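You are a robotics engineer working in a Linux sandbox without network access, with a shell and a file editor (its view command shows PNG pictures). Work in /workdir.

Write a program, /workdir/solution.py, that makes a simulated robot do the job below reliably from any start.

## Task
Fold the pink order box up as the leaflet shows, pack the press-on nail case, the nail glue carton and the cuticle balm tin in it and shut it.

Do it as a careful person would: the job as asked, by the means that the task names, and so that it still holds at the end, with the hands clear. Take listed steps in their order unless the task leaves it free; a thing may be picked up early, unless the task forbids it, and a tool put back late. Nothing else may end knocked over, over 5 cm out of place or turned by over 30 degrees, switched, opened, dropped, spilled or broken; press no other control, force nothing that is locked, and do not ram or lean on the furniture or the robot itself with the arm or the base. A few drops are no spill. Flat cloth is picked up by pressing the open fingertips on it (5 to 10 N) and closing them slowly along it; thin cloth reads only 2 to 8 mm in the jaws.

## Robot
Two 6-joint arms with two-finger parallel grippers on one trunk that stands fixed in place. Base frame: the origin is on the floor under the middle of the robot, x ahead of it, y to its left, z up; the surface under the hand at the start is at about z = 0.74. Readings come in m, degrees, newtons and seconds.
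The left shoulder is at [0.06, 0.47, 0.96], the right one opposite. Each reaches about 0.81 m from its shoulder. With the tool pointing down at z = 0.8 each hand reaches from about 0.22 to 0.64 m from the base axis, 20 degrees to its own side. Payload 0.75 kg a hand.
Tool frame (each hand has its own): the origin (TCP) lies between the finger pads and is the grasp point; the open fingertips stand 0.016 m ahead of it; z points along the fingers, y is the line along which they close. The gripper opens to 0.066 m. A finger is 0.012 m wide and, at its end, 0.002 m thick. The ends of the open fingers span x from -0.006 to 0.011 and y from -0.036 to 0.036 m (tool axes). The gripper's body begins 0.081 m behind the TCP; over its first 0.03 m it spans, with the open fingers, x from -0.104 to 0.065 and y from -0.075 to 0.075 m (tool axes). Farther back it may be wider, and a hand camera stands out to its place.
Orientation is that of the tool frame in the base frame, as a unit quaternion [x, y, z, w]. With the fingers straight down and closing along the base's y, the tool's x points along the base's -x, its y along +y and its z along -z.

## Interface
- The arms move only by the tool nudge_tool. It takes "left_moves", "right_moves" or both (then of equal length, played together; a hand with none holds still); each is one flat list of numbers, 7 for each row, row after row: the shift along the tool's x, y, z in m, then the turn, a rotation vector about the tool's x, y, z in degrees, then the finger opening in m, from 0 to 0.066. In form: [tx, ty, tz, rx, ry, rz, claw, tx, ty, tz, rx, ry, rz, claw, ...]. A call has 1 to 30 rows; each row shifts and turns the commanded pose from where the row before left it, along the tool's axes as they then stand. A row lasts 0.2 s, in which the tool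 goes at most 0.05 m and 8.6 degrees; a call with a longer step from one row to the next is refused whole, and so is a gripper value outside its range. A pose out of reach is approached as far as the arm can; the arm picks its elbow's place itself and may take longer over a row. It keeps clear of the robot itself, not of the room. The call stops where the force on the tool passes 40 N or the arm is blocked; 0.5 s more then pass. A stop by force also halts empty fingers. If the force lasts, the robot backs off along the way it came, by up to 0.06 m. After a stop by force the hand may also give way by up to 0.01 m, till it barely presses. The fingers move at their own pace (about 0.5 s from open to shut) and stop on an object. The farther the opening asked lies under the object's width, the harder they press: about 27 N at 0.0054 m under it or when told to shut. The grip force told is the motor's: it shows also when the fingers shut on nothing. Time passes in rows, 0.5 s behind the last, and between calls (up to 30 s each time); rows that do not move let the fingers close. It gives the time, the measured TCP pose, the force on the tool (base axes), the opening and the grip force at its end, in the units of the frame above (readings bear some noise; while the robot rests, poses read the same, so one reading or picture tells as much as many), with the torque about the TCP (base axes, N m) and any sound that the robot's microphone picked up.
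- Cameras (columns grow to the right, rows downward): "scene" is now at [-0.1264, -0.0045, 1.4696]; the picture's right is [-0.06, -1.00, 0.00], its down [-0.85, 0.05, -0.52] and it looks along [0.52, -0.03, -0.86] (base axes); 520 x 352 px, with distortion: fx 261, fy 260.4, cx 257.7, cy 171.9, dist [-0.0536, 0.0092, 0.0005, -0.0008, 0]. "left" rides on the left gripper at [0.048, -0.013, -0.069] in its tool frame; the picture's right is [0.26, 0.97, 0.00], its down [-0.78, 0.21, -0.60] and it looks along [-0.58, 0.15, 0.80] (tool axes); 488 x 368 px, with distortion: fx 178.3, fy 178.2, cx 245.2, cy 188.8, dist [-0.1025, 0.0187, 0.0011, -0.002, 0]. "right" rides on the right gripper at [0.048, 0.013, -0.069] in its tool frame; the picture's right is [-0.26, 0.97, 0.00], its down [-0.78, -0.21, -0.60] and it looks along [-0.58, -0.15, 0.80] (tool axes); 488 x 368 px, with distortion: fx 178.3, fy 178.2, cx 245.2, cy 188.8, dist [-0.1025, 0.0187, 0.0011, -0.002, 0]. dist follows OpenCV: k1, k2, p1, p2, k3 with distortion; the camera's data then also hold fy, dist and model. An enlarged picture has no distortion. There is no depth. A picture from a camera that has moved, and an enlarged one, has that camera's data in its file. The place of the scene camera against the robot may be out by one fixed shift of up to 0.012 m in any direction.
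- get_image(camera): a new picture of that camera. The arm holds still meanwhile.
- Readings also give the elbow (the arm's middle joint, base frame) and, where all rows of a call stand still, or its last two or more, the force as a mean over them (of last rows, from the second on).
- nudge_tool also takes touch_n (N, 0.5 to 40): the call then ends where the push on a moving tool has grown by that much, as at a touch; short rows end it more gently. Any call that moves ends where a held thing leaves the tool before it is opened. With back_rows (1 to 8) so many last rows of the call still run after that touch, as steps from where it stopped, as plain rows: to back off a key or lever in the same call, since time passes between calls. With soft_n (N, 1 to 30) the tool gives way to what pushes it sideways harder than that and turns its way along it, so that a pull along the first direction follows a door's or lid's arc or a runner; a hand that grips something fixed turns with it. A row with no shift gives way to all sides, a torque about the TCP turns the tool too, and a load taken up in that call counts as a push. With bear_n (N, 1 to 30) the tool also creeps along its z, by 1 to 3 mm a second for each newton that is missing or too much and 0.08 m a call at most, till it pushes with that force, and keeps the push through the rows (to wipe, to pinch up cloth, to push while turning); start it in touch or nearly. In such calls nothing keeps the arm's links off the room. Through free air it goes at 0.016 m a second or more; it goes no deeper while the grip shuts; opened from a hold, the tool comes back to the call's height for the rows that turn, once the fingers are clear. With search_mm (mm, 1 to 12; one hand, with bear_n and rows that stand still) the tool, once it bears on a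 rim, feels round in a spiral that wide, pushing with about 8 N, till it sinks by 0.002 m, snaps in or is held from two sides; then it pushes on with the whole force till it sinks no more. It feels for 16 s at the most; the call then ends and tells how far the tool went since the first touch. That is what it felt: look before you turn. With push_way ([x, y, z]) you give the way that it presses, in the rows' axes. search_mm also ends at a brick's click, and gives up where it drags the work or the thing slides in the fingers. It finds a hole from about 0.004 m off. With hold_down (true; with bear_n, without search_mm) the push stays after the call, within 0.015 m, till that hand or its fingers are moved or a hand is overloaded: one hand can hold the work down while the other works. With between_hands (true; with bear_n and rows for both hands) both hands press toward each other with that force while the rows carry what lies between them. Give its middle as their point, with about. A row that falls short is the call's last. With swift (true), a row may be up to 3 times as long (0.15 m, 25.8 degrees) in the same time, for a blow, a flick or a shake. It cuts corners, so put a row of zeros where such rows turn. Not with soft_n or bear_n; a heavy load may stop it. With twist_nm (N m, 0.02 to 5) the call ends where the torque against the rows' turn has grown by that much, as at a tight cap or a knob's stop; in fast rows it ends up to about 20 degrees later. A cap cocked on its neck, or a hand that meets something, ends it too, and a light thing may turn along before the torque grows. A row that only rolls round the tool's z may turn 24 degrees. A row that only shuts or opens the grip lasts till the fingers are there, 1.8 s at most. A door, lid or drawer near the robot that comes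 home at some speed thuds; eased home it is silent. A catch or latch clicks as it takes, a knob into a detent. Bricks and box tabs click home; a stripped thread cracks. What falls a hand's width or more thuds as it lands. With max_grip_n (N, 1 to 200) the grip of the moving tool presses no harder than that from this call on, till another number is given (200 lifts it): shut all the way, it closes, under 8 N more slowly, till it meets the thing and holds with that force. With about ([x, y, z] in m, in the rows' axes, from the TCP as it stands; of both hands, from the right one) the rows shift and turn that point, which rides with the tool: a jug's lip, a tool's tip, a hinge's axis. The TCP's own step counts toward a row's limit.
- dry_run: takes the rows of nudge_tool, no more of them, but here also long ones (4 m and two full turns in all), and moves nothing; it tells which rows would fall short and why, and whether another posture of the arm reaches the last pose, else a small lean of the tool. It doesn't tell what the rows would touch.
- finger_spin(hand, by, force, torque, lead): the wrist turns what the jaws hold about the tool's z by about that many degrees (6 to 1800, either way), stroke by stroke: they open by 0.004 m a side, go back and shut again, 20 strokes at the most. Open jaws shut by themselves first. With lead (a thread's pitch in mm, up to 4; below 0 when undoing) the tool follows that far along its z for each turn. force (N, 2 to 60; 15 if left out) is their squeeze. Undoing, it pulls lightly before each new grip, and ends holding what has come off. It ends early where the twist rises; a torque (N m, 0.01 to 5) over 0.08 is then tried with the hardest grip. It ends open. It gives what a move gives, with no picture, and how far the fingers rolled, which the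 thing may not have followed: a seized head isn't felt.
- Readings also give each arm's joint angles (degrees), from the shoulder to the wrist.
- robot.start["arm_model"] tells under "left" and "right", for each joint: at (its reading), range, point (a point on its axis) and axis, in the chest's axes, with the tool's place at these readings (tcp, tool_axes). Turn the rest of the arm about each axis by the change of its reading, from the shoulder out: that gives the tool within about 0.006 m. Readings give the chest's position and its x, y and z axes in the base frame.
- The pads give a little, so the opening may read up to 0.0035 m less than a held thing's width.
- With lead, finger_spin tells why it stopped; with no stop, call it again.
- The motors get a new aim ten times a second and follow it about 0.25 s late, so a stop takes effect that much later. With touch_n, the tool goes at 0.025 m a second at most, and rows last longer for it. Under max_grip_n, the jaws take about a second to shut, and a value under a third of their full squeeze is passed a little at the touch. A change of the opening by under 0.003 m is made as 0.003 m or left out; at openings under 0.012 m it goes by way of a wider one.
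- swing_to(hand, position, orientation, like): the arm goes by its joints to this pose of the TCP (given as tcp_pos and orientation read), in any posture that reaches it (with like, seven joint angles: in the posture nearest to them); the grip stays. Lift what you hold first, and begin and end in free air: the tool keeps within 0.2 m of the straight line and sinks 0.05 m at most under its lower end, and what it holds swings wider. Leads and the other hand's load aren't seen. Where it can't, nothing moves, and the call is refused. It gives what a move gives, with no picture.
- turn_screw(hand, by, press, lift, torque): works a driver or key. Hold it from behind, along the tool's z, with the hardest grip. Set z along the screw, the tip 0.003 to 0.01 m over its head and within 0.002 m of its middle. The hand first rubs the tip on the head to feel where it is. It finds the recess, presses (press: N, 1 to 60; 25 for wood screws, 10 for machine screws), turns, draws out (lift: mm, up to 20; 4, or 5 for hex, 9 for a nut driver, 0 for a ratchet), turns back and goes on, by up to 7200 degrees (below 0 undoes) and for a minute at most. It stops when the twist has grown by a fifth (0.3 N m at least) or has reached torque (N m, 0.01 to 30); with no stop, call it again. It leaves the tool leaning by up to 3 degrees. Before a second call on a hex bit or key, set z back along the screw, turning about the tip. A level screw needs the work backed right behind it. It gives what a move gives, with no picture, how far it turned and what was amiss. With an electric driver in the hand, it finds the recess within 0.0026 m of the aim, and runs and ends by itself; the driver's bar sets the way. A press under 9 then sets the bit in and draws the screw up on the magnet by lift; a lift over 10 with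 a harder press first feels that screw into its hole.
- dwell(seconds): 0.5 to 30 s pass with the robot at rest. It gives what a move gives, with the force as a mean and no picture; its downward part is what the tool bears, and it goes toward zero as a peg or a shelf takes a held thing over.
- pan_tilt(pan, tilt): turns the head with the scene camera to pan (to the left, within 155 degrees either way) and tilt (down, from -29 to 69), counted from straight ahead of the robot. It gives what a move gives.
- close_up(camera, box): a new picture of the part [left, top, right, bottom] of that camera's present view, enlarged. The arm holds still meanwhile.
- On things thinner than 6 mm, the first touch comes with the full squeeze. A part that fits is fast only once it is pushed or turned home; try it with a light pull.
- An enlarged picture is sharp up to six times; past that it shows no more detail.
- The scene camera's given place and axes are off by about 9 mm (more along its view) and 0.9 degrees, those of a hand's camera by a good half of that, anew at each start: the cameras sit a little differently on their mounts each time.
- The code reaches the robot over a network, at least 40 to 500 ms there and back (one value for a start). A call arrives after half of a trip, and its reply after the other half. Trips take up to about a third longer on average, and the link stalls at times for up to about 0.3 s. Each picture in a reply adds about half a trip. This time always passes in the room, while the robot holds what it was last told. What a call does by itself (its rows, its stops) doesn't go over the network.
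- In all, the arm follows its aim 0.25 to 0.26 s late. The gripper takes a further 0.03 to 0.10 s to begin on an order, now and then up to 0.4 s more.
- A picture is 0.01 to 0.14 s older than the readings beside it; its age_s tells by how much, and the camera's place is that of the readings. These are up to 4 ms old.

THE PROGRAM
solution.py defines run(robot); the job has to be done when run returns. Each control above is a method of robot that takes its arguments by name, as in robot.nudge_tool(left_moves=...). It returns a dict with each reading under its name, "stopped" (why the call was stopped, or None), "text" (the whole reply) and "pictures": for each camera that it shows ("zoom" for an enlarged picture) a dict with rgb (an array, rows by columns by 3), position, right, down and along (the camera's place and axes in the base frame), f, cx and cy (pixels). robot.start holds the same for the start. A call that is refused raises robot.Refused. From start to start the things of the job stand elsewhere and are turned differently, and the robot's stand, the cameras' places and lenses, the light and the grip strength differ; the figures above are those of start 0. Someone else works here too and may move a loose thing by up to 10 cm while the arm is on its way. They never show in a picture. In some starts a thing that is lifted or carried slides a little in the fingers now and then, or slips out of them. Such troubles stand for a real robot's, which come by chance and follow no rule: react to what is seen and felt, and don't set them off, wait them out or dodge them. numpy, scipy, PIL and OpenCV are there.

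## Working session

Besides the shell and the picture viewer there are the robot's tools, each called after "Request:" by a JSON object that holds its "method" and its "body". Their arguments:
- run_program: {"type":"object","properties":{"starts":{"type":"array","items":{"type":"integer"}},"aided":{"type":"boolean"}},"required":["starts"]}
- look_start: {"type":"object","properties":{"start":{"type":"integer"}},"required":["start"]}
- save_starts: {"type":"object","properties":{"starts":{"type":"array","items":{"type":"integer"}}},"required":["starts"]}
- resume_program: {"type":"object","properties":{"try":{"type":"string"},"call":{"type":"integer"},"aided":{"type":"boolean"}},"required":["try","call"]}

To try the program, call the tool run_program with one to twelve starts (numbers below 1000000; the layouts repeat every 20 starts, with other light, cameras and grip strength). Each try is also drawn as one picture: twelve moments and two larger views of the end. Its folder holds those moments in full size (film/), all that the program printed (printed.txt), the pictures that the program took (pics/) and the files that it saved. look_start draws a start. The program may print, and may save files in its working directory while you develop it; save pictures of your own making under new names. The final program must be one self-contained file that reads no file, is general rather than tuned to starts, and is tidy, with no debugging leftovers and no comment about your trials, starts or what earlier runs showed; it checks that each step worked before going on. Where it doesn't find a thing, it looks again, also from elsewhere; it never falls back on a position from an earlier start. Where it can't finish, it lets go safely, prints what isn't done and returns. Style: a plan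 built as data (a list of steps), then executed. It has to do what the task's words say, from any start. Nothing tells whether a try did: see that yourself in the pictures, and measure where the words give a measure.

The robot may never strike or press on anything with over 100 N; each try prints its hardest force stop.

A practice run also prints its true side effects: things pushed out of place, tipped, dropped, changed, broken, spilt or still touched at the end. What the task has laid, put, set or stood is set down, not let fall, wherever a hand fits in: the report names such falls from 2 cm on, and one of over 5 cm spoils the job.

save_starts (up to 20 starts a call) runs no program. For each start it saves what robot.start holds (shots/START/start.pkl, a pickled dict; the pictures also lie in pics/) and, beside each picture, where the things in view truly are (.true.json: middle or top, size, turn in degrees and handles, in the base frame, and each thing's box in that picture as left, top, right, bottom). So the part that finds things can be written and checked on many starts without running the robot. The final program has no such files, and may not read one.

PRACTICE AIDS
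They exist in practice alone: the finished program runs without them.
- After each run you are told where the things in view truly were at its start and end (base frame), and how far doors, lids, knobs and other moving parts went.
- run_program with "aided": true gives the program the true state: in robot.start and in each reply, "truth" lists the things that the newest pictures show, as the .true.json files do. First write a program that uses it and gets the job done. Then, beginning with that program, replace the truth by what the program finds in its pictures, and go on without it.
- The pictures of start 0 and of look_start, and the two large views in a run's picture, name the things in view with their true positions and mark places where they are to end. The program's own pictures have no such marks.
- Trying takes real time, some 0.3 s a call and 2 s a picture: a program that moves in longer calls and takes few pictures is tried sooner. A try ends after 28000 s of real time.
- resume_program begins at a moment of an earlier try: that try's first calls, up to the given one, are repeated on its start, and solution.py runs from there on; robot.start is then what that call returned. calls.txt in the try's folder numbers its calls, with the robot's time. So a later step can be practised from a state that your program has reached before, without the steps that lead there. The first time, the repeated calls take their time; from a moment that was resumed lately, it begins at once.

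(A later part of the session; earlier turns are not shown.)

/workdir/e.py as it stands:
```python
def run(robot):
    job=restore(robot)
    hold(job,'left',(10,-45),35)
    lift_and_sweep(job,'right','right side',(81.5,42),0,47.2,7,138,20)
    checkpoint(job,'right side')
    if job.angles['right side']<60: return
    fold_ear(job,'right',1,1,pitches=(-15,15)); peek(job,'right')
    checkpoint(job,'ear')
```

```bash
cd /workdir && ls && wc -l dev/*.py e.py
```

```text
an1.py
an2.py
an3.py
an4.py
an5.py
an6.py
build.py
dev
e.py
geo.py
mont.py
pics
pnp.pkl
rect.py
runs
shots
solution.py
start0
top.py
tops.py
util.py
v
  235 dev/core.py
  224 dev/debug.py
  115 dev/job.py
   17 dev/kin0.py
   27 dev/lib0.py
   54 dev/lib1.py
   23 dev/space.py
   53 dev/vis0.py
  280 dev/vision.py
    8 e.py
 1036 total
```

```bash
cd /workdir && cat dev/core.py dev/space.py
```

```text
import cv2
import numpy as np
from scipy.ndimage import map_coordinates
from scipy.optimize import least_squares
from scipy.spatial.transform import Rotation

# Lengths are in millimetres and angles in degrees; only the calls to the robot use metres.
TABLE_Z = 740.0
OPEN = 66.0
HANDS = ("left", "right")


class Trouble(Exception):
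    """A step could not be done."""


# ---------------------------------------------------------------- geometry

def rot_x(a):
    c, s = np.cos(np.radians(a)), np.sin(np.radians(a))
    return np.array([[1, 0, 0], [0, c, -s], [0, s, c]])


def rot_y(a):
    c, s = np.cos(np.radians(a)), np.sin(np.radians(a))
    return np.array([[c, 0, s], [0, 1, 0], [-s, 0, c]])


def rot_z(a):
    c, s = np.cos(np.radians(a)), np.sin(np.radians(a))
    return np.array([[c, -s, 0], [s, c, 0], [0, 0, 1]])


def rot_vec(v):
    return cv2.Rodrigues(np.radians(np.asarray(v, float)))[0]


def turn_of(R):
    return Rotation.from_matrix(R).as_rotvec(degrees=True)


def pose(p=(0, 0, 0), R=np.eye(3)):
    T = np.eye(4)
    T[:3, :3], T[:3, 3] = R, p
    return T


def inverse(T):
    return pose(-T[:3, :3].T @ T[:3, 3], T[:3, :3].T)


def carry(T, points):
    return np.asarray(points, float) @ T[:3, :3].T + T[:3, 3]


def nudged(T, x):
    """T shifted by x[:3] and turned by x[3:], both in its own axes."""
    return T @ pose(x[:3], rot_vec(x[3:6]))


def blend(A, B, t):
    return pose(A[:3, 3] * (1 - t) + B[:3, 3] * t, A[:3, :3] @ rot_vec(t * turn_of(A[:3, :3].T @ B[:3, :3])))


def wrap(a):
    return (a + 180.0) % 360.0 - 180.0


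def aim(azimuth, tilt, spin=0.0):
    """Fingers leaning by tilt toward azimuth; at spin 0 the jaws close level and the hand camera is below."""
    return rot_z(azimuth) @ rot_y(180 - tilt) @ rot_z(spin)


# ---------------------------------------------------------------- arms

UPPER_ARM, ELBOW_SET, FOREARM, WRIST_TO_TCP = np.hypot(60.0, 300.0), np.degrees(np.arctan2(60, 300)), 300.0, 199.7
JOINT_LAG = np.array([0.12, 0.55, 0.42, 0.2, 0.17, 0.13])
JOINT_SAG = np.array([0.0, 0.9, 0.45, 0.0, 0.0, 0.0])
JOINT_SPRING = np.array([65.0, 265.0, 227.0, 60.0, 60.0, 30.0])  # N m a radian
CAMERA_MOUNT = {"left": pose([47.8, -12.7, -69.3], rot_vec([-31.16, -23.98, 72.44])),
                "right": pose([47.8, 12.7, -69.3], rot_vec([-25.67, -33.40, 100.81]))}


class Arm:
    """One arm: its kinematics, the errors of its joint readings and the pose it was last told."""

    def __init__(self, name):
        self.name = name
        self.shoulder = np.array([60.0, 470.0 if name == "left" else -470.0, 960.0])
        self.offset = np.zeros(6)
        self.mount = CAMERA_MOUNT[name]
        self.sag = JOINT_SAG.copy()
        self.lead = np.zeros(6)
        self.push, self.tip = np.zeros(3), np.array([4.0, 0, 15])
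        self.q = self.goal = self.told = None
        self.opening = self.gap = OPEN
        self.force = np.zeros(3)

    def links(self, q):
        base = rot_z(q[0])
        elbow = self.shoulder + base @ rot_y(q[1] + ELBOW_SET)[:, 2] * UPPER_ARM
        fore = base @ rot_y(q[1] + q[2])
        wrist = elbow + fore[:, 2] * FOREARM
        R = fore @ rot_z(q[3]) @ rot_y(q[4]) @ rot_z(q[5])
        return elbow, wrist, pose(wrist + R[:, 2] * WRIST_TO_TCP, R)

    def fk(self, q):
        return self.links(q)[2]

    def ik(self, T):
        w = T[:3, 3] - T[:3, 2] * WRIST_TO_TCP - self.shoulder
        c = (w @ w - UPPER_ARM ** 2 - FOREARM ** 2) / (2 * UPPER_ARM * FOREARM)
        bend = np.arccos(np.clip(c, -1, 1))
        up = np.arctan2(np.hypot(w[0], w[1]), w[2]) - np.arctan2(FOREARM * np.sin(bend), UPPER_ARM + FOREARM * np.cos(bend))
        q = [np.degrees(np.arctan2(w[1], w[0])), np.degrees(up) - ELBOW_SET, np.degrees(bend) + ELBOW_SET]
        M = (rot_z(q[0]) @ rot_y(q[1] + q[2])).T @ T[:3, :3]
        return np.r_[q, np.degrees([np.arctan2(M[1, 2], M[0, 2]), np.arccos(np.clip(M[2, 2], -1, 1)), np.arctan2(M[2, 1], -M[2, 0])])]

    def wind_up(self, q, push):
        """How far beyond q the joints have to be told to go for the fingertips to press with that force."""
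        if not np.any(push):
            return np.zeros(6)
        tips = [carry(self.fk(q + e), self.tip) for e in np.vstack([np.zeros(6), 0.01 * np.eye(6)])]
        return np.degrees((np.array(tips[1:]) - tips[0]) / 1000 / np.radians(0.01) @ push / JOINT_SPRING)

    def joints_for(self, T):
        """The readings at which the tool truly is at T."""
        return self.ik(T) - self.offset

    @staticmethod
    def slack(q):
        """Degrees left to the nearest joint limit or awkward posture."""
        return min(68 - q[1], q[1] + 60, (q[2] - 24) / 2, 160 - q[2], 120 - abs(q[3]), q[4] - 12, 122 - q[4], 170 - abs(q[5]))

    @property
    def tool(self):
        """Where the tool truly is."""
        return self.fk(self.q + self.offset)

    @property
    def target(self):
        """Where the tool was last meant to be."""
        return self.fk(self.goal + self.offset)


class Rig:
    """Both arms, moved in joint space with their friction and sag made up for."""

    def __init__(self, robot):
        self.robot = robot
        self.arms = {name: Arm(name) for name in HANDS}
        self.read(robot.start)
        for arm in self.arms.values():
            self.forget_command(arm)

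    def read(self, reply):
        self.reply = reply
        for name, arm in self.arms.items():
            R = Rotation.from_quat(reply[name + "_orientation"]).as_matrix()
            arm.read_pose = pose(np.array(reply[name + "_tcp_pos"]) * 1000, R)
            arm.q = arm.ik(arm.read_pose)
            arm.gap = reply[name + "_opening"] * 1000
            arm.force = np.array(reply[name + "_force"])
            arm.moment = np.array(reply[name + "_moment"])

    @staticmethod
    def forget_command(arm):
        arm.told, arm.goal, arm.lead, arm.push = arm.read_pose, arm.q.copy(), np.zeros(6), np.zeros(3)

    def play(self, tracks, rest=0, **options):
        """Run {hand: [(joints, opening, push), ...]}, one row for each; tells whether all rows ran."""
        rows = {}
        for name, track in tracks.items():
            arm, rows[name] = self.arms[name], []
            last = arm.goal
            for q, opening, push in list(track) + [track[-1]] * rest:
                way = q - last
                arm.lead = np.clip(arm.lead + 8 * way, -JOINT_LAG, JOINT_LAG)
                T = arm.fk(q - arm.sag + arm.lead + arm.wind_up(q, push))
                step = inverse(arm.told) @ T
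                rows[name].append([*(step[:3, 3] / 1000), *turn_of(step[:3, :3]), opening / 1000])
                arm.told, last, arm.opening, arm.push = T, q, opening, push
            arm.goal = last
        count = max(len(r) for r in rows.values())
        for name in rows:
            rows[name] += [[0, 0, 0, 0, 0, 0, rows[name][-1][6]]] * (count - len(rows[name]))
        for first in range(0, count, 30):
            moves = {name + "_moves": [float(x) for row in r[first:first + 30] for x in row] for name, r in rows.items()}
            self.read(self.robot.nudge_tool(**moves, **options))
            if self.reply["stopped"] or "short" in self.reply["text"]:
                for name in rows:
                    self.forget_command(self.arms[name])
                return False
        return True

    def track(self, name, poses, opening=None, speed=150.0, by_joints=False, push=None):
        """Rows that lead through the given true poses at about that speed (mm a second)."""
        arm = self.arms[name]
        opening = arm.opening if opening is None else opening
        push = arm.push if push is None else np.asarray(push, float)
        track, A, qa = [], arm.target, arm.goal
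        for B in poses:
            qb = arm.joints_for(B)
            if arm.slack(qb) < -2:
                raise Trouble(f"the {name} hand cannot reach {B[:3, 3].round()}")
            if by_joints:
                count = np.max(np.abs(qb - qa) / [3, 3, 4, 5, 5, 6]) * 150 / speed
                count = max(count, np.linalg.norm(B[:3, 3] - A[:3, 3]) / (0.2 * speed), np.linalg.norm(turn_of(A[:3, :3].T @ B[:3, :3])) / 5)
            else:
                count = max(np.linalg.norm(B[:3, 3] - A[:3, 3]) / (0.2 * speed), np.linalg.norm(turn_of(A[:3, :3].T @ B[:3, :3])) / 6)
            count = int(np.ceil(max(count, np.linalg.norm(push - arm.push) / 3 / len(poses)) + 1e-6))
            for t in np.arange(1, count + 1) / count:
                track.append(qa + (qb - qa) * t if by_joints else arm.joints_for(blend(A, B, t)))
            A, qa = B, qb
        return [(q, opening, arm.push + (push - arm.push) * (k + 1) / len(track)) for k, q in enumerate(track)]

    def move(self, name, poses, opening=None, speed=150.0, by_joints=False, push=None, rest=0, **options):
        return self.play({name: self.track(name, poses, opening, speed, by_joints, push)}, rest, **options)

    def grip(self, name, opening, rest=4, **options):
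        arm = self.arms[name]
        self.play({name: [(arm.goal, opening, arm.push)]}, rest, **options)
        return arm.gap

    def settle(self, name, tolerance=1.0, tries=4):
        """In free air: trim the command until the tool is where it was meant to be."""
        arm = self.arms[name]
        for _ in range(tries):
            if np.linalg.norm(arm.tool[:3, 3] - arm.target[:3, 3]) < tolerance:
                break
            miss = arm.goal - arm.q
            lead = np.clip(arm.lead + 12 * miss, -JOINT_LAG, JOINT_LAG)
            arm.sag -= 0.8 * miss * (lead * arm.lead > 0)
            arm.lead = lead
            self.play({name: [(arm.goal, arm.opening, arm.push)]}, rest=1)
# ---------------------------------------------------------------- room for the hands

PLATE_X, PLATE_TOP = 195.0, 850.0


def _block(xs, ys, zs):
    return [(x, y, z) for x in xs for y in ys for z in zs]


GRIPPER_BODY = np.array(_block((-25, 20), (-75, -38, 0, 38, 75), (-81, -111)) + _block((35, 65), (-22, 22), (-60, -90))
                        + _block((-60, -104), (-22, 22), (-85, -135)) + _block((-30, 30), (-30, 30), (-140, -180, -225)), float)


def hand_points(opening, body=True):
    """Points on the outside of the gripper, in its own axes."""
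    finger = np.array(_block((-1, 9), (1,), (15.5,)) + _block((-12, 16), (3, 14), (-15,)) + _block((-22, 22), (5, 22), (-42, -75)), float)
    finger[:, 1] += opening / 2
    return np.vstack([finger, finger * [1, -1, 1]] + [GRIPPER_BODY] * body)


def plate_gap(points):
    """Distance of the nearest point from the robot's own plate."""
    return np.min(np.maximum(points[:, 0] - PLATE_X, points[:, 2] - PLATE_TOP))
```

```bash
cd /workdir && cat dev/vision.py dev/job.py
```

```text
# ---------------------------------------------------------------- the blank

CARD = 3.0
SIDE_X, WALL_Y, EAR_Y, WALL = 81.5, 66.6, 63.2, 47.1


def _panels():
    """name: (parent, point on the crease, crease axis, outline, which outline edges are cut), all lying flat."""
    def both(half):
        return half + [(-x, y) for x, y in half[::-1]]

    panels = {
        "base": (None, (0, 0), (1, 0), both([(81.5, -66.6), (81.5, 66.6)]), "----"),
        "front": ("base", (0, -66.6), (-1, 0), both([(81.5, -113.6), (81.5, -66.6)]), "c-c-"),
        "top": ("front", (0, -113.6), (-1, 0), both([(78.6, -120.4), (78.6, -113.6)]), "c-c-"),
        "inner": ("top", (0, -120.4), (-1, 0),
                  both([(27, -163.8), (29, -166.9), (60, -166.9), (62, -163.8), (76.1, -163.8), (78.6, -120.4)]), "ccccc-cccccc"),
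        "back": ("base", (0, 66.6), (1, 0), both([(81.5, 66.6), (81.5, 113.7)]), "c-c-"),
        "lid": ("back", (0, 113.7), (1, 0), both([(77, 113.7), (77, 236.5)]), "----"),
        "flap": ("lid", (0, 236.5), (1, 0), both([(71.2, 236.5), (60.8, 274.9)]), "ccc-")}
    for hand, s in (("left", -1), ("right", 1)):
        for name, parent, at, axis, outline, cuts in (
                ("side", "base", (81.5, 0), (0, -s), [(81.5, -63.2), (128.7, -63.2), (128.7, 63.2), (81.5, 63.2)], "-c--"),
                ("front ear", hand + " side", (0, -63.2), (-1, 0),
                 [(83.2, -121.8), (117, -121.8), (126.8, -101), (126.8, -63.2), (83.2, -63.2)], "ccc-c"),
                ("back ear", hand + " side", (0, 63.2), (1, 0),
                 [(83.2, 63.2), (126.6, 63.2), (126.6, 98), (117, 116.5), (83.2, 116.5)], "-cccc"),
                ("wing", "lid", (77, 0), (0, -s),
                 [(77, 119), (87, 122.5), (97, 131.6), (108, 148), (115.6, 163), (115.6, 215.2), (77, 229.3)], "cccccc-")):
            panels[f"{hand} {name}"] = (parent, (s * at[0], at[1]), axis, [(s * x, y) for x, y in outline], cuts)
    return panels


PANELS = _panels()
CREASES = [name for name in PANELS if name != "base"]


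def panel_poses(angles):
    """For each panel the motion that takes it from the flat blank to where it is."""
    poses = {"base": np.eye(4)}
    for name in CREASES:
        parent, at, axis = PANELS[name][:3]
        R = rot_vec(np.array([*axis, 0.0]) * angles.get(name, 0.0))
        at = np.array([*at, CARD / 2])
        poses[name] = poses[parent] @ pose(at - R @ at, R)
    return poses


def edge_samples(name, step, kinds="c"):
    """Points along a panel's edges, with the outward normal of each."""
    outline, cuts = np.array(PANELS[name][3], float), PANELS[name][4]
    points, normals = [], []
    for a, b, cut in zip(outline, np.roll(outline, -1, 0), cuts):
        length = np.linalg.norm(b - a)
        if cut not in kinds or length < 8:
            continue
        along = (b - a) / length
        normal = np.array([along[1], -along[0]])
        normal *= np.sign(normal @ (a - outline.mean(0)))
        count = max(1, int((length - 4) / step))
        for u in (np.arange(count) + 0.5) / count:
            points.append([*(a + along * (2 + u * (length - 4))), CARD])
            normals.append([*normal, 0])
    return np.array(points).reshape(-1, 3), np.array(normals).reshape(-1, 3)


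def in_blank(points):
    found = np.zeros(len(points), bool)
    for panel in PANELS.values():
        outline = np.array(panel[3], np.float32)
        found |= [cv2.pointPolygonTest(outline, (float(x), float(y)), False) >= 0 for x, y in points[:, :2]]
    return found


def _flat_outline():
    points, normals = (np.vstack(part) for part in zip(*(edge_samples(name, 6) for name in PANELS)))
    free = ~(in_blank(points + 4 * normals) | in_blank(points + 9 * normals))
    return points[free], normals[free]


FLAT_POINTS, FLAT_NORMALS = _flat_outline()


def on_table(x, y, yaw):
    return pose([x, y, TABLE_Z], rot_z(yaw))


# ---------------------------------------------------------------- pictures

class Picture:
    """One picture with its lens. Camera poses have x to the right, y down and z along the view."""

    def __init__(self, data):
        self.rgb = np.asarray(data["rgb"])
        self.focal = np.array([data["f"], data.get("fy", data["f"])], float)
        self.centre = np.array([data["cx"], data["cy"]], float)
        self.dist = np.array(data.get("dist", np.zeros(5)), float)
        axes = np.stack([data["right"], data["down"], data["along"]], 1)
        self.given = pose(np.array(data["position"]) * 1000, Rotation.from_matrix(axes).as_matrix())
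        self.camera = self.given

    @property
    def grey(self):
        return self.rgb.astype(np.float32).mean(2)

    @property
    def magenta(self):
        return self.rgb.astype(np.float32) @ np.array([1, -2, 1], np.float32)

    def project(self, points, camera=None):
        """Pixels of the points, and which of them lie in the picture."""
        d = carry(inverse(self.camera if camera is None else camera), points)
        x, y = np.moveaxis(d[..., :2] / np.maximum(d[..., 2:], 0.1), -1, 0)
        k1, k2, p1, p2, _ = self.dist
        r2 = x * x + y * y
        gain = 1 + k1 * np.minimum(r2, 4) + k2 * np.minimum(r2, 4) ** 2
        uv = np.stack([x * gain + 2 * p1 * x * y + p2 * (r2 + 2 * x * x), y * gain + p1 * (r2 + 2 * y * y) + 2 * p2 * x * y], -1)
        uv = uv * self.focal + self.centre
        size = np.array(self.rgb.shape[1::-1])
        return uv, (d[..., 2] > 10) & (r2 < 4) & np.all((uv > 3) & (uv < size - 4), -1)

    def top_view(self, xs, ys, z, frame=np.eye(4)):
        """The level plane at height z of the frame, as an array [x, y]; black where it is not in the picture."""
        X, Y = np.meshgrid(xs, ys, indexing="ij")
        uv, seen = self.project(carry(frame, np.stack([X, Y, np.full(X.shape, float(z))], -1)))
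        uv = np.clip(uv, -9, 9999).astype(np.float32)
        return cv2.remap(self.rgb, uv[..., 0], uv[..., 1], cv2.INTER_LINEAR).astype(np.float32) * seen[..., None]

    def profiles(self, layers, points, along, outward, reach):
        """Cuts through the layers across the picture of each edge point, at half-pixel steps."""
        uv, seen = self.project(points)
        t = self.project(points + 0.5 * along)[0] - uv
        t /= np.linalg.norm(t, axis=1)[:, None] + 1e-9
        n = np.stack([t[:, 1], -t[:, 0]], 1)
        n *= np.where(np.sum((self.project(points + 0.5 * outward)[0] - uv) * n, 1) < 0, -1, 1)[:, None]
        steps = np.arange(-reach - 4, reach + 4.01, 0.5)
        grid = uv[:, None, None] + steps[:, None, None] * n[:, None, None] + np.array([-1.5, 0, 1.5])[:, None] * t[:, None, None]
        cuts = [map_coordinates(layer, [grid[..., 1], grid[..., 0]], order=1, mode="nearest").mean(2) for layer in layers]
        return uv, n, seen, cuts


def shifted(cuts, by):
    return cuts[:, 8 + by:cuts.shape[1] - 8 + by]


def drop(cuts):
    return shifted(cuts, -2) - shifted(cuts, 2) + 0.5 * (shifted(cuts, -1) - shifted(cuts, 1))


def best_step(score, allowed):
    """Offset in pixels and height of the highest allowed peak of each row."""
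    peak = np.zeros_like(allowed)
    peak[:, 1:-1] = (score[:, 1:-1] >= score[:, :-2]) & (score[:, 1:-1] >= score[:, 2:])
    height = np.where(peak & allowed, score, 0)
    rows, k = np.arange(len(score)), np.clip(height.argmax(1), 1, score.shape[1] - 2)
    a, b, c = score[rows, k - 1], score[rows, k], score[rows, k + 1]
    fine = np.clip(0.5 * (a - c) / np.minimum(a - 2 * b + c, -1e-3), -1, 1)
    return (k + fine - (score.shape[1] - 1) / 2) / 2, height.max(1)


def pink_edges(picture, points, outward, reach):
    """Where pink ends against something that is not the robot, near each point of a flat outline."""
    uv, n, seen, (m, v) = picture.profiles((picture.magenta, picture.grey), points, np.cross(outward, [0, 0, 1]), outward, reach)
    inside = shifted(m, -6)
    allowed = (shifted(v, 8) > 0.35 * shifted(v, -8)) & (inside > 0.1 * shifted(v, -6)) & (inside > 15) & (shifted(m, 6) < 0.45 * inside)
    offset, height = best_step(drop(m), allowed)
    return seen & (height > 12), uv + offset[:, None] * n, n


def pink_mask(view):
    grey = view.mean(2)
    return (view @ np.array([1, -2, 1], np.float32) > np.minimum(0.18 * grey, 22)) & (grey > 60) & (view[..., 0] > view[..., 2])


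def find_flat_blank(picture, near=None):
    """Rough place of the flat blank and the share of it that was seen, by trying its outline at every turn."""
    step, half = 4.0, 76
    if near is None:
        xs, ys, yaws = np.arange(-200, 1100, step), np.arange(-950, 950, step), np.arange(-180, 180, 3.0)
    else:
        around = np.arange(-half - 14, half + 15) * step
        xs, ys, yaws = near[0] + around, near[1] + around, near[2] + np.arange(-8, 9, 2.0)
    view = picture.top_view(xs, ys, TABLE_Z + CARD)
    votes = np.where(pink_mask(view), 1, np.where(view.mean(2) > 70, -1, 0)).astype(np.float32)
    place, share = near, 0.0
    for yaw in yaws:
        shape = np.zeros((2 * half + 1,) * 2, np.uint8)
        for panel in PANELS.values():
            corners = np.array(panel[3]) @ rot_z(yaw)[:2, :2].T / step + half
            cv2.fillPoly(shape, [np.round(corners[:, ::-1] * 16).astype(np.int32)], 1, shift=4)
        rim = cv2.dilate(shape, np.ones((9, 9), np.uint8)) - shape
        score = cv2.matchTemplate(votes, shape.astype(np.float32) - rim, cv2.TM_CCORR)
        i, j = np.unravel_index(score.argmax(), score.shape)
        if score[i, j] / shape.sum() > share:
            place, share = np.array([xs[i + half], ys[j + half], yaw]), score[i, j] / shape.sum()
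    return place, share


# ---------------------------------------------------------------- calibration

FINGER = np.array([[-0.9, -0.15, 15.5], [9.0, -0.15, 15.5], [-0.9, 1.3, 15.5], [9.0, 1.3, 15.5],
                   [-11.9, 2.9, -15], [15.3, 2.9, -15], [-11.9, 14.05, -15], [15.3, 14.05, -15]])


def finger_edges(picture, mount, gap, reach):
    """The outline of both fingertips in a hand's picture: tool points, where they are seen and the normals there."""
    points, along, outward = [], [], []
    for side in (-1, 1):
        corners = (FINGER + [0, gap / 2, 0]) * [1, side, 1]
        d = carry(inverse(mount), corners)
        hull = list(cv2.convexHull((1000 * d[:, :2] / d[:, 2:]).astype(np.float32), returnPoints=False).ravel())
        for a, b in zip(hull, hull[1:] + hull[:1]):
            if (a, b).count(5) or min(a, b) >= 4 or abs(a - b) == 2:
                continue
            for u in np.linspace(0.15, 0.85, 8 if max(a, b) >= 4 else 3):
                points.append(corners[a] + u * (corners[b] - corners[a]))
                along.append((corners[b] - corners[a]) / 30)
                outward.append((points[-1] - corners.mean(0)) / 10)
    points, camera = np.array(points), picture.camera
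    picture.camera = mount
    uv, n, seen, (v,) = picture.profiles((picture.grey,), points, np.array(along), np.array(outward), reach)
    picture.camera = camera
    offset, height = best_step(-drop(v), (shifted(v, -6) < 0.6 * shifted(v, 6)) & (shifted(v, 6) > 60))
    found = seen & (height > 30)
    return points[found], (uv + offset[:, None] * n)[found], n[found]


def robust_fit(residuals, start, scale):
    return least_squares(residuals, start, loss="soft_l1" if scale > 1 else "cauchy", f_scale=scale, max_nfev=25, x_scale="jac").x


def place_camera(picture, place, reaches=(14, 10, 6, 3, 2)):
    """Refine a picture's camera pose against the flat blank; returns the edges that agree with it."""
    blank = on_table(*place)
    picture.camera = blank @ inverse(on_table(*find_flat_blank(picture, place)[0])) @ picture.camera
    points, outward = carry(blank, FLAT_POINTS), FLAT_NORMALS @ blank[:3, :3].T
    first, x = picture.camera, np.zeros(6)
    for reach in reaches:
        found, seen_at, n = pink_edges(picture, points, outward, reach)

        def misses(x):
            return np.sum((picture.project(points[found], nudged(first, x))[0] - seen_at[found]) * n[found], 1)

        x = robust_fit(lambda x: np.r_[misses(x), x / [10, 10, 10, 3, 3, 3]], x, max(0.4, reach / 8))
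        picture.camera = nudged(first, x)
    keep = np.abs(misses(x)) < 1
    return FLAT_POINTS[found][keep], seen_at[found][keep], n[found][keep]


def calibrate(arms, place, scene_views, hand_views):
    """Fit the blank's place, the joint offsets and all camera mounts to the views of the flat blank.

    scene_views holds (picture, edges), hand_views (hand, joints, picture, edges, finger edges).
    Returns the blank's place, the scene camera's correction and the median miss of each hand view in pixels."""
    spread = np.r_[[30, 30, 5], [7, 7, 12, 0.6, 0.6, 0.6], np.tile([1, 0.7, 0.7, 2.5, 1.5, 3, 6, 6, 8, 0.35, 0.35, 0.35], 2)]
    part = {"left": slice(9, 21), "right": slice(21, 33)}

    def across(picture, camera, points, seen_at, n):
        return np.sum((picture.project(points, camera)[0] - seen_at) * n, 1)

    def misses(x):
        blank = on_table(*(place + x[:3]))
        out = [across(picture, nudged(picture.given, x[3:9]), carry(blank, edges[0]), *edges[1:]) for picture, edges in scene_views]
        for k, (name, q, picture, edges, fingers) in enumerate(hand_views):
            own = x[part[name]]
            mount = nudged(CAMERA_MOUNT[name], own[6:])
            camera = arms[name].fk(q + own[:6] + x[33 + 6 * k:39 + 6 * k]) @ mount
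            out.append(np.r_[across(picture, camera, carry(blank, edges[0]), *edges[1:]), across(picture, mount, *fingers)])
        return out

    spread = np.r_[spread, np.tile([0.06, 0.1, 0.1, 0.15, 0.15, 0.15], len(hand_views))]
    x = np.zeros(len(spread))
    for scale in (6, 3, 1, 0.5, 0.5):
        r = np.concatenate(misses(x))
        J = np.stack([(np.concatenate(misses(x + 0.01 * e)) - r) / 0.01 for e in np.eye(len(x))], 1)
        weight = 1 / (1 + (r / scale) ** 2) if scale < 6 else np.ones(len(r))
        x -= np.linalg.solve(J.T @ (J * weight[:, None]) + np.diag(spread ** -2.0), J.T @ (r * weight) + x / spread ** 2)
    for name, arm in arms.items():
        arm.offset, arm.mount = x[part[name]][:6], nudged(CAMERA_MOUNT[name], x[part[name]][6:])
    return place + x[:3], x[3:9], x[33:].reshape(-1, 6), [np.median(np.abs(r)) for r in misses(x)]
# ---------------------------------------------------------------- the job

PARK = {"left": pose([300, 400, 1010], aim(0, 0)), "right": pose([290, -400, 1020], aim(0, 0))}
CRUISE_Z = 900.0


class Job:
    def __init__(self, robot):
        self.rig = Rig(robot)
        self.place = None
        self.angles = dict.fromkeys(CREASES, 0.0)
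        self.scene_fix = np.zeros(6)

    @property
    def box(self):
        return on_table(*self.place)

    def scene(self, box=None):
        robot = self.rig.robot
        reply = robot.get_image(camera="scene") if box is None else robot.close_up(camera="scene", box=[int(v) for v in box])
        picture = Picture(next(iter(reply["pictures"].values())))
        picture.camera = nudged(picture.given, self.scene_fix)
        return picture

    def zoom_on(self, points, margin=6):
        uv = self.overview.project(points)[0]
        size = np.array(self.overview.rgb.shape[1::-1])
        span = min(1.0, np.max((np.ptp(uv, axis=0) + 2 * margin) / size))
        half = max(span, 1 / 6) * size / 2
        middle = np.clip((uv.min(0) + uv.max(0)) / 2, half, size - half)
        return self.scene(np.round(np.r_[middle - half, middle + half]))

    def hand_picture(self, name):
        arm = self.rig.arms[name]
        picture = Picture(self.rig.robot.get_image(camera=name)["pictures"][name])
        picture.camera = arm.tool @ arm.mount
        return picture

    def park(self, name):
        arm = self.rig.arms[name]
        self.rig.move(name, [PARK[name]], OPEN, speed=220, by_joints=True)

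    def find_blank(self):
        for name in HANDS:
            self.park(name)
            self.rig.read(self.rig.robot.swing_to(hand=name, position=list(PARK[name][:3, 3] / 1000), orientation=[0, 1, 0, 0]))
            arm = self.rig.arms[name]
            arm.told, arm.goal, arm.lead = PARK[name], arm.ik(PARK[name]), np.zeros(6)
        self.rig.robot.pan_tilt(pan=0, tilt=56)
        self.overview = self.scene()
        self.place, share = find_flat_blank(self.overview)

    def survey_poses(self, name, count=6):
        """Poses over the blank that tell most about the arm's errors."""
        arm, rng = self.rig.arms[name], np.random.default_rng(0)
        lens = Picture(self.rig.robot.start["pictures"][name])
        points = carry(self.box, FLAT_POINTS[::3])
        choices = []
        for _ in range(6000):
            q = np.r_[0, 0, 0, rng.uniform(-50, 50), rng.uniform(25, 110), rng.uniform(-130, 130)]
            wrist = carry(self.box, rng.uniform([-300, -300, 150], [300, 200, 340]))
            q[:3] = arm.ik(pose(wrist + [0, 0, WRIST_TO_TCP]))[:3]
            T = arm.fk(q)
            hand = carry(T, hand_points(OPEN))
            if arm.slack(q) < 4 or hand[:, 2].min() < TABLE_Z + 60 or plate_gap(hand) < 35 or T[2, 2] > -0.5:
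                continue
            if carry(inverse(self.box), hand)[:, 1].max() > 230:
                continue
            uv, seen = lens.project(points, T @ arm.mount)
            seen &= (uv[:, 1] < 0.5 * lens.rgb.shape[0]) | (np.abs(uv[:, 0] - lens.centre[0]) < 50)
            if seen.mean() > 0.45 and np.linalg.norm(T[:3, 3] - self.box[:3, 3]) < 260:
                J = [inverse(T) @ arm.fk(q + e) for e in np.eye(6)]
                J = np.array([np.r_[d[:3, 3], 3 * turn_of(d[:3, :3])] for d in J]).T
                J = np.hstack([J, np.eye(6)[:, 3:] * 3, np.vstack([T[:2, :3].T, np.zeros((3, 2))])])
                choices.append((q, seen.mean() * J.T @ J))
            if len(choices) == 150:
                break
        known, chosen = np.eye(11), []
        for _ in range(min(count, len(choices))):
            q, gain = choices.pop(int(np.argmax([np.linalg.slogdet(known + gain)[1] for _, gain in choices])))
            known = known + gain
            chosen.append(q)
        return [arm.fk(q) for q in sorted(chosen, key=lambda q: q[5])]

    def hop(self, name, T, opening=None, height=CRUISE_Z):
        arm = self.rig.arms[name]
        qa, qb = arm.goal + arm.offset, arm.ik(T)
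        way = []
        for t in (0.25, 0.5, 0.75):
            M = arm.fk(qa + (qb - qa) * t)
            M[2, 3] += max(0, TABLE_Z + 70 - carry(M, hand_points(OPEN))[:, 2].min())
            way.append(M if arm.slack(arm.joints_for(M)) > 0 else arm.fk(qa + (qb - qa) * t))
        return self.rig.move(name, way + [T], opening, speed=220, by_joints=True, rest=2)

    def calibrate(self):
        close = self.zoom_on(carry(self.box, FLAT_POINTS))
        scene_views = [(close, place_camera(close, self.place))]
        hand_views = []
        for name in HANDS:
            arm = self.rig.arms[name]
            for k, T in enumerate(self.survey_poses(name)):
                self.hop(name, T, (OPEN, 45.0)[k % 2])
                self.rig.read(self.rig.robot.dwell(seconds=1.0))
                picture = self.hand_picture(name)
                hand_views.append((name, arm.q, arm.gap, picture, place_camera(picture, self.place)))
            self.hop(name, PARK[name], OPEN)
        place = self.place
        for reach in (0, 5, 2):
            views = [(name, q, picture, edges, finger_edges(picture, self.rig.arms[name].mount, gap, reach or 20) if reach else (np.zeros((0, 3)), np.zeros((0, 2)), np.zeros((0, 2))))
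                     for name, q, gap, picture, edges in hand_views]
            self.place, self.scene_fix, play, misses = calibrate(self.rig.arms, place, scene_views, views)
            print('cal', reach, self.place, self.scene_fix, np.array(misses))
            for arm in self.rig.arms.values(): print('   ', arm.offset, arm.mount[:3, 3], turn_of(inverse(CAMERA_MOUNT[arm.name])[:3, :3] @ arm.mount[:3, :3]))
        print([(len(v[3][0]), len(v[4][0])) for v in views]); print('play rms', play.std(0))
        self.overview.camera = nudged(self.overview.given, self.scene_fix)
```

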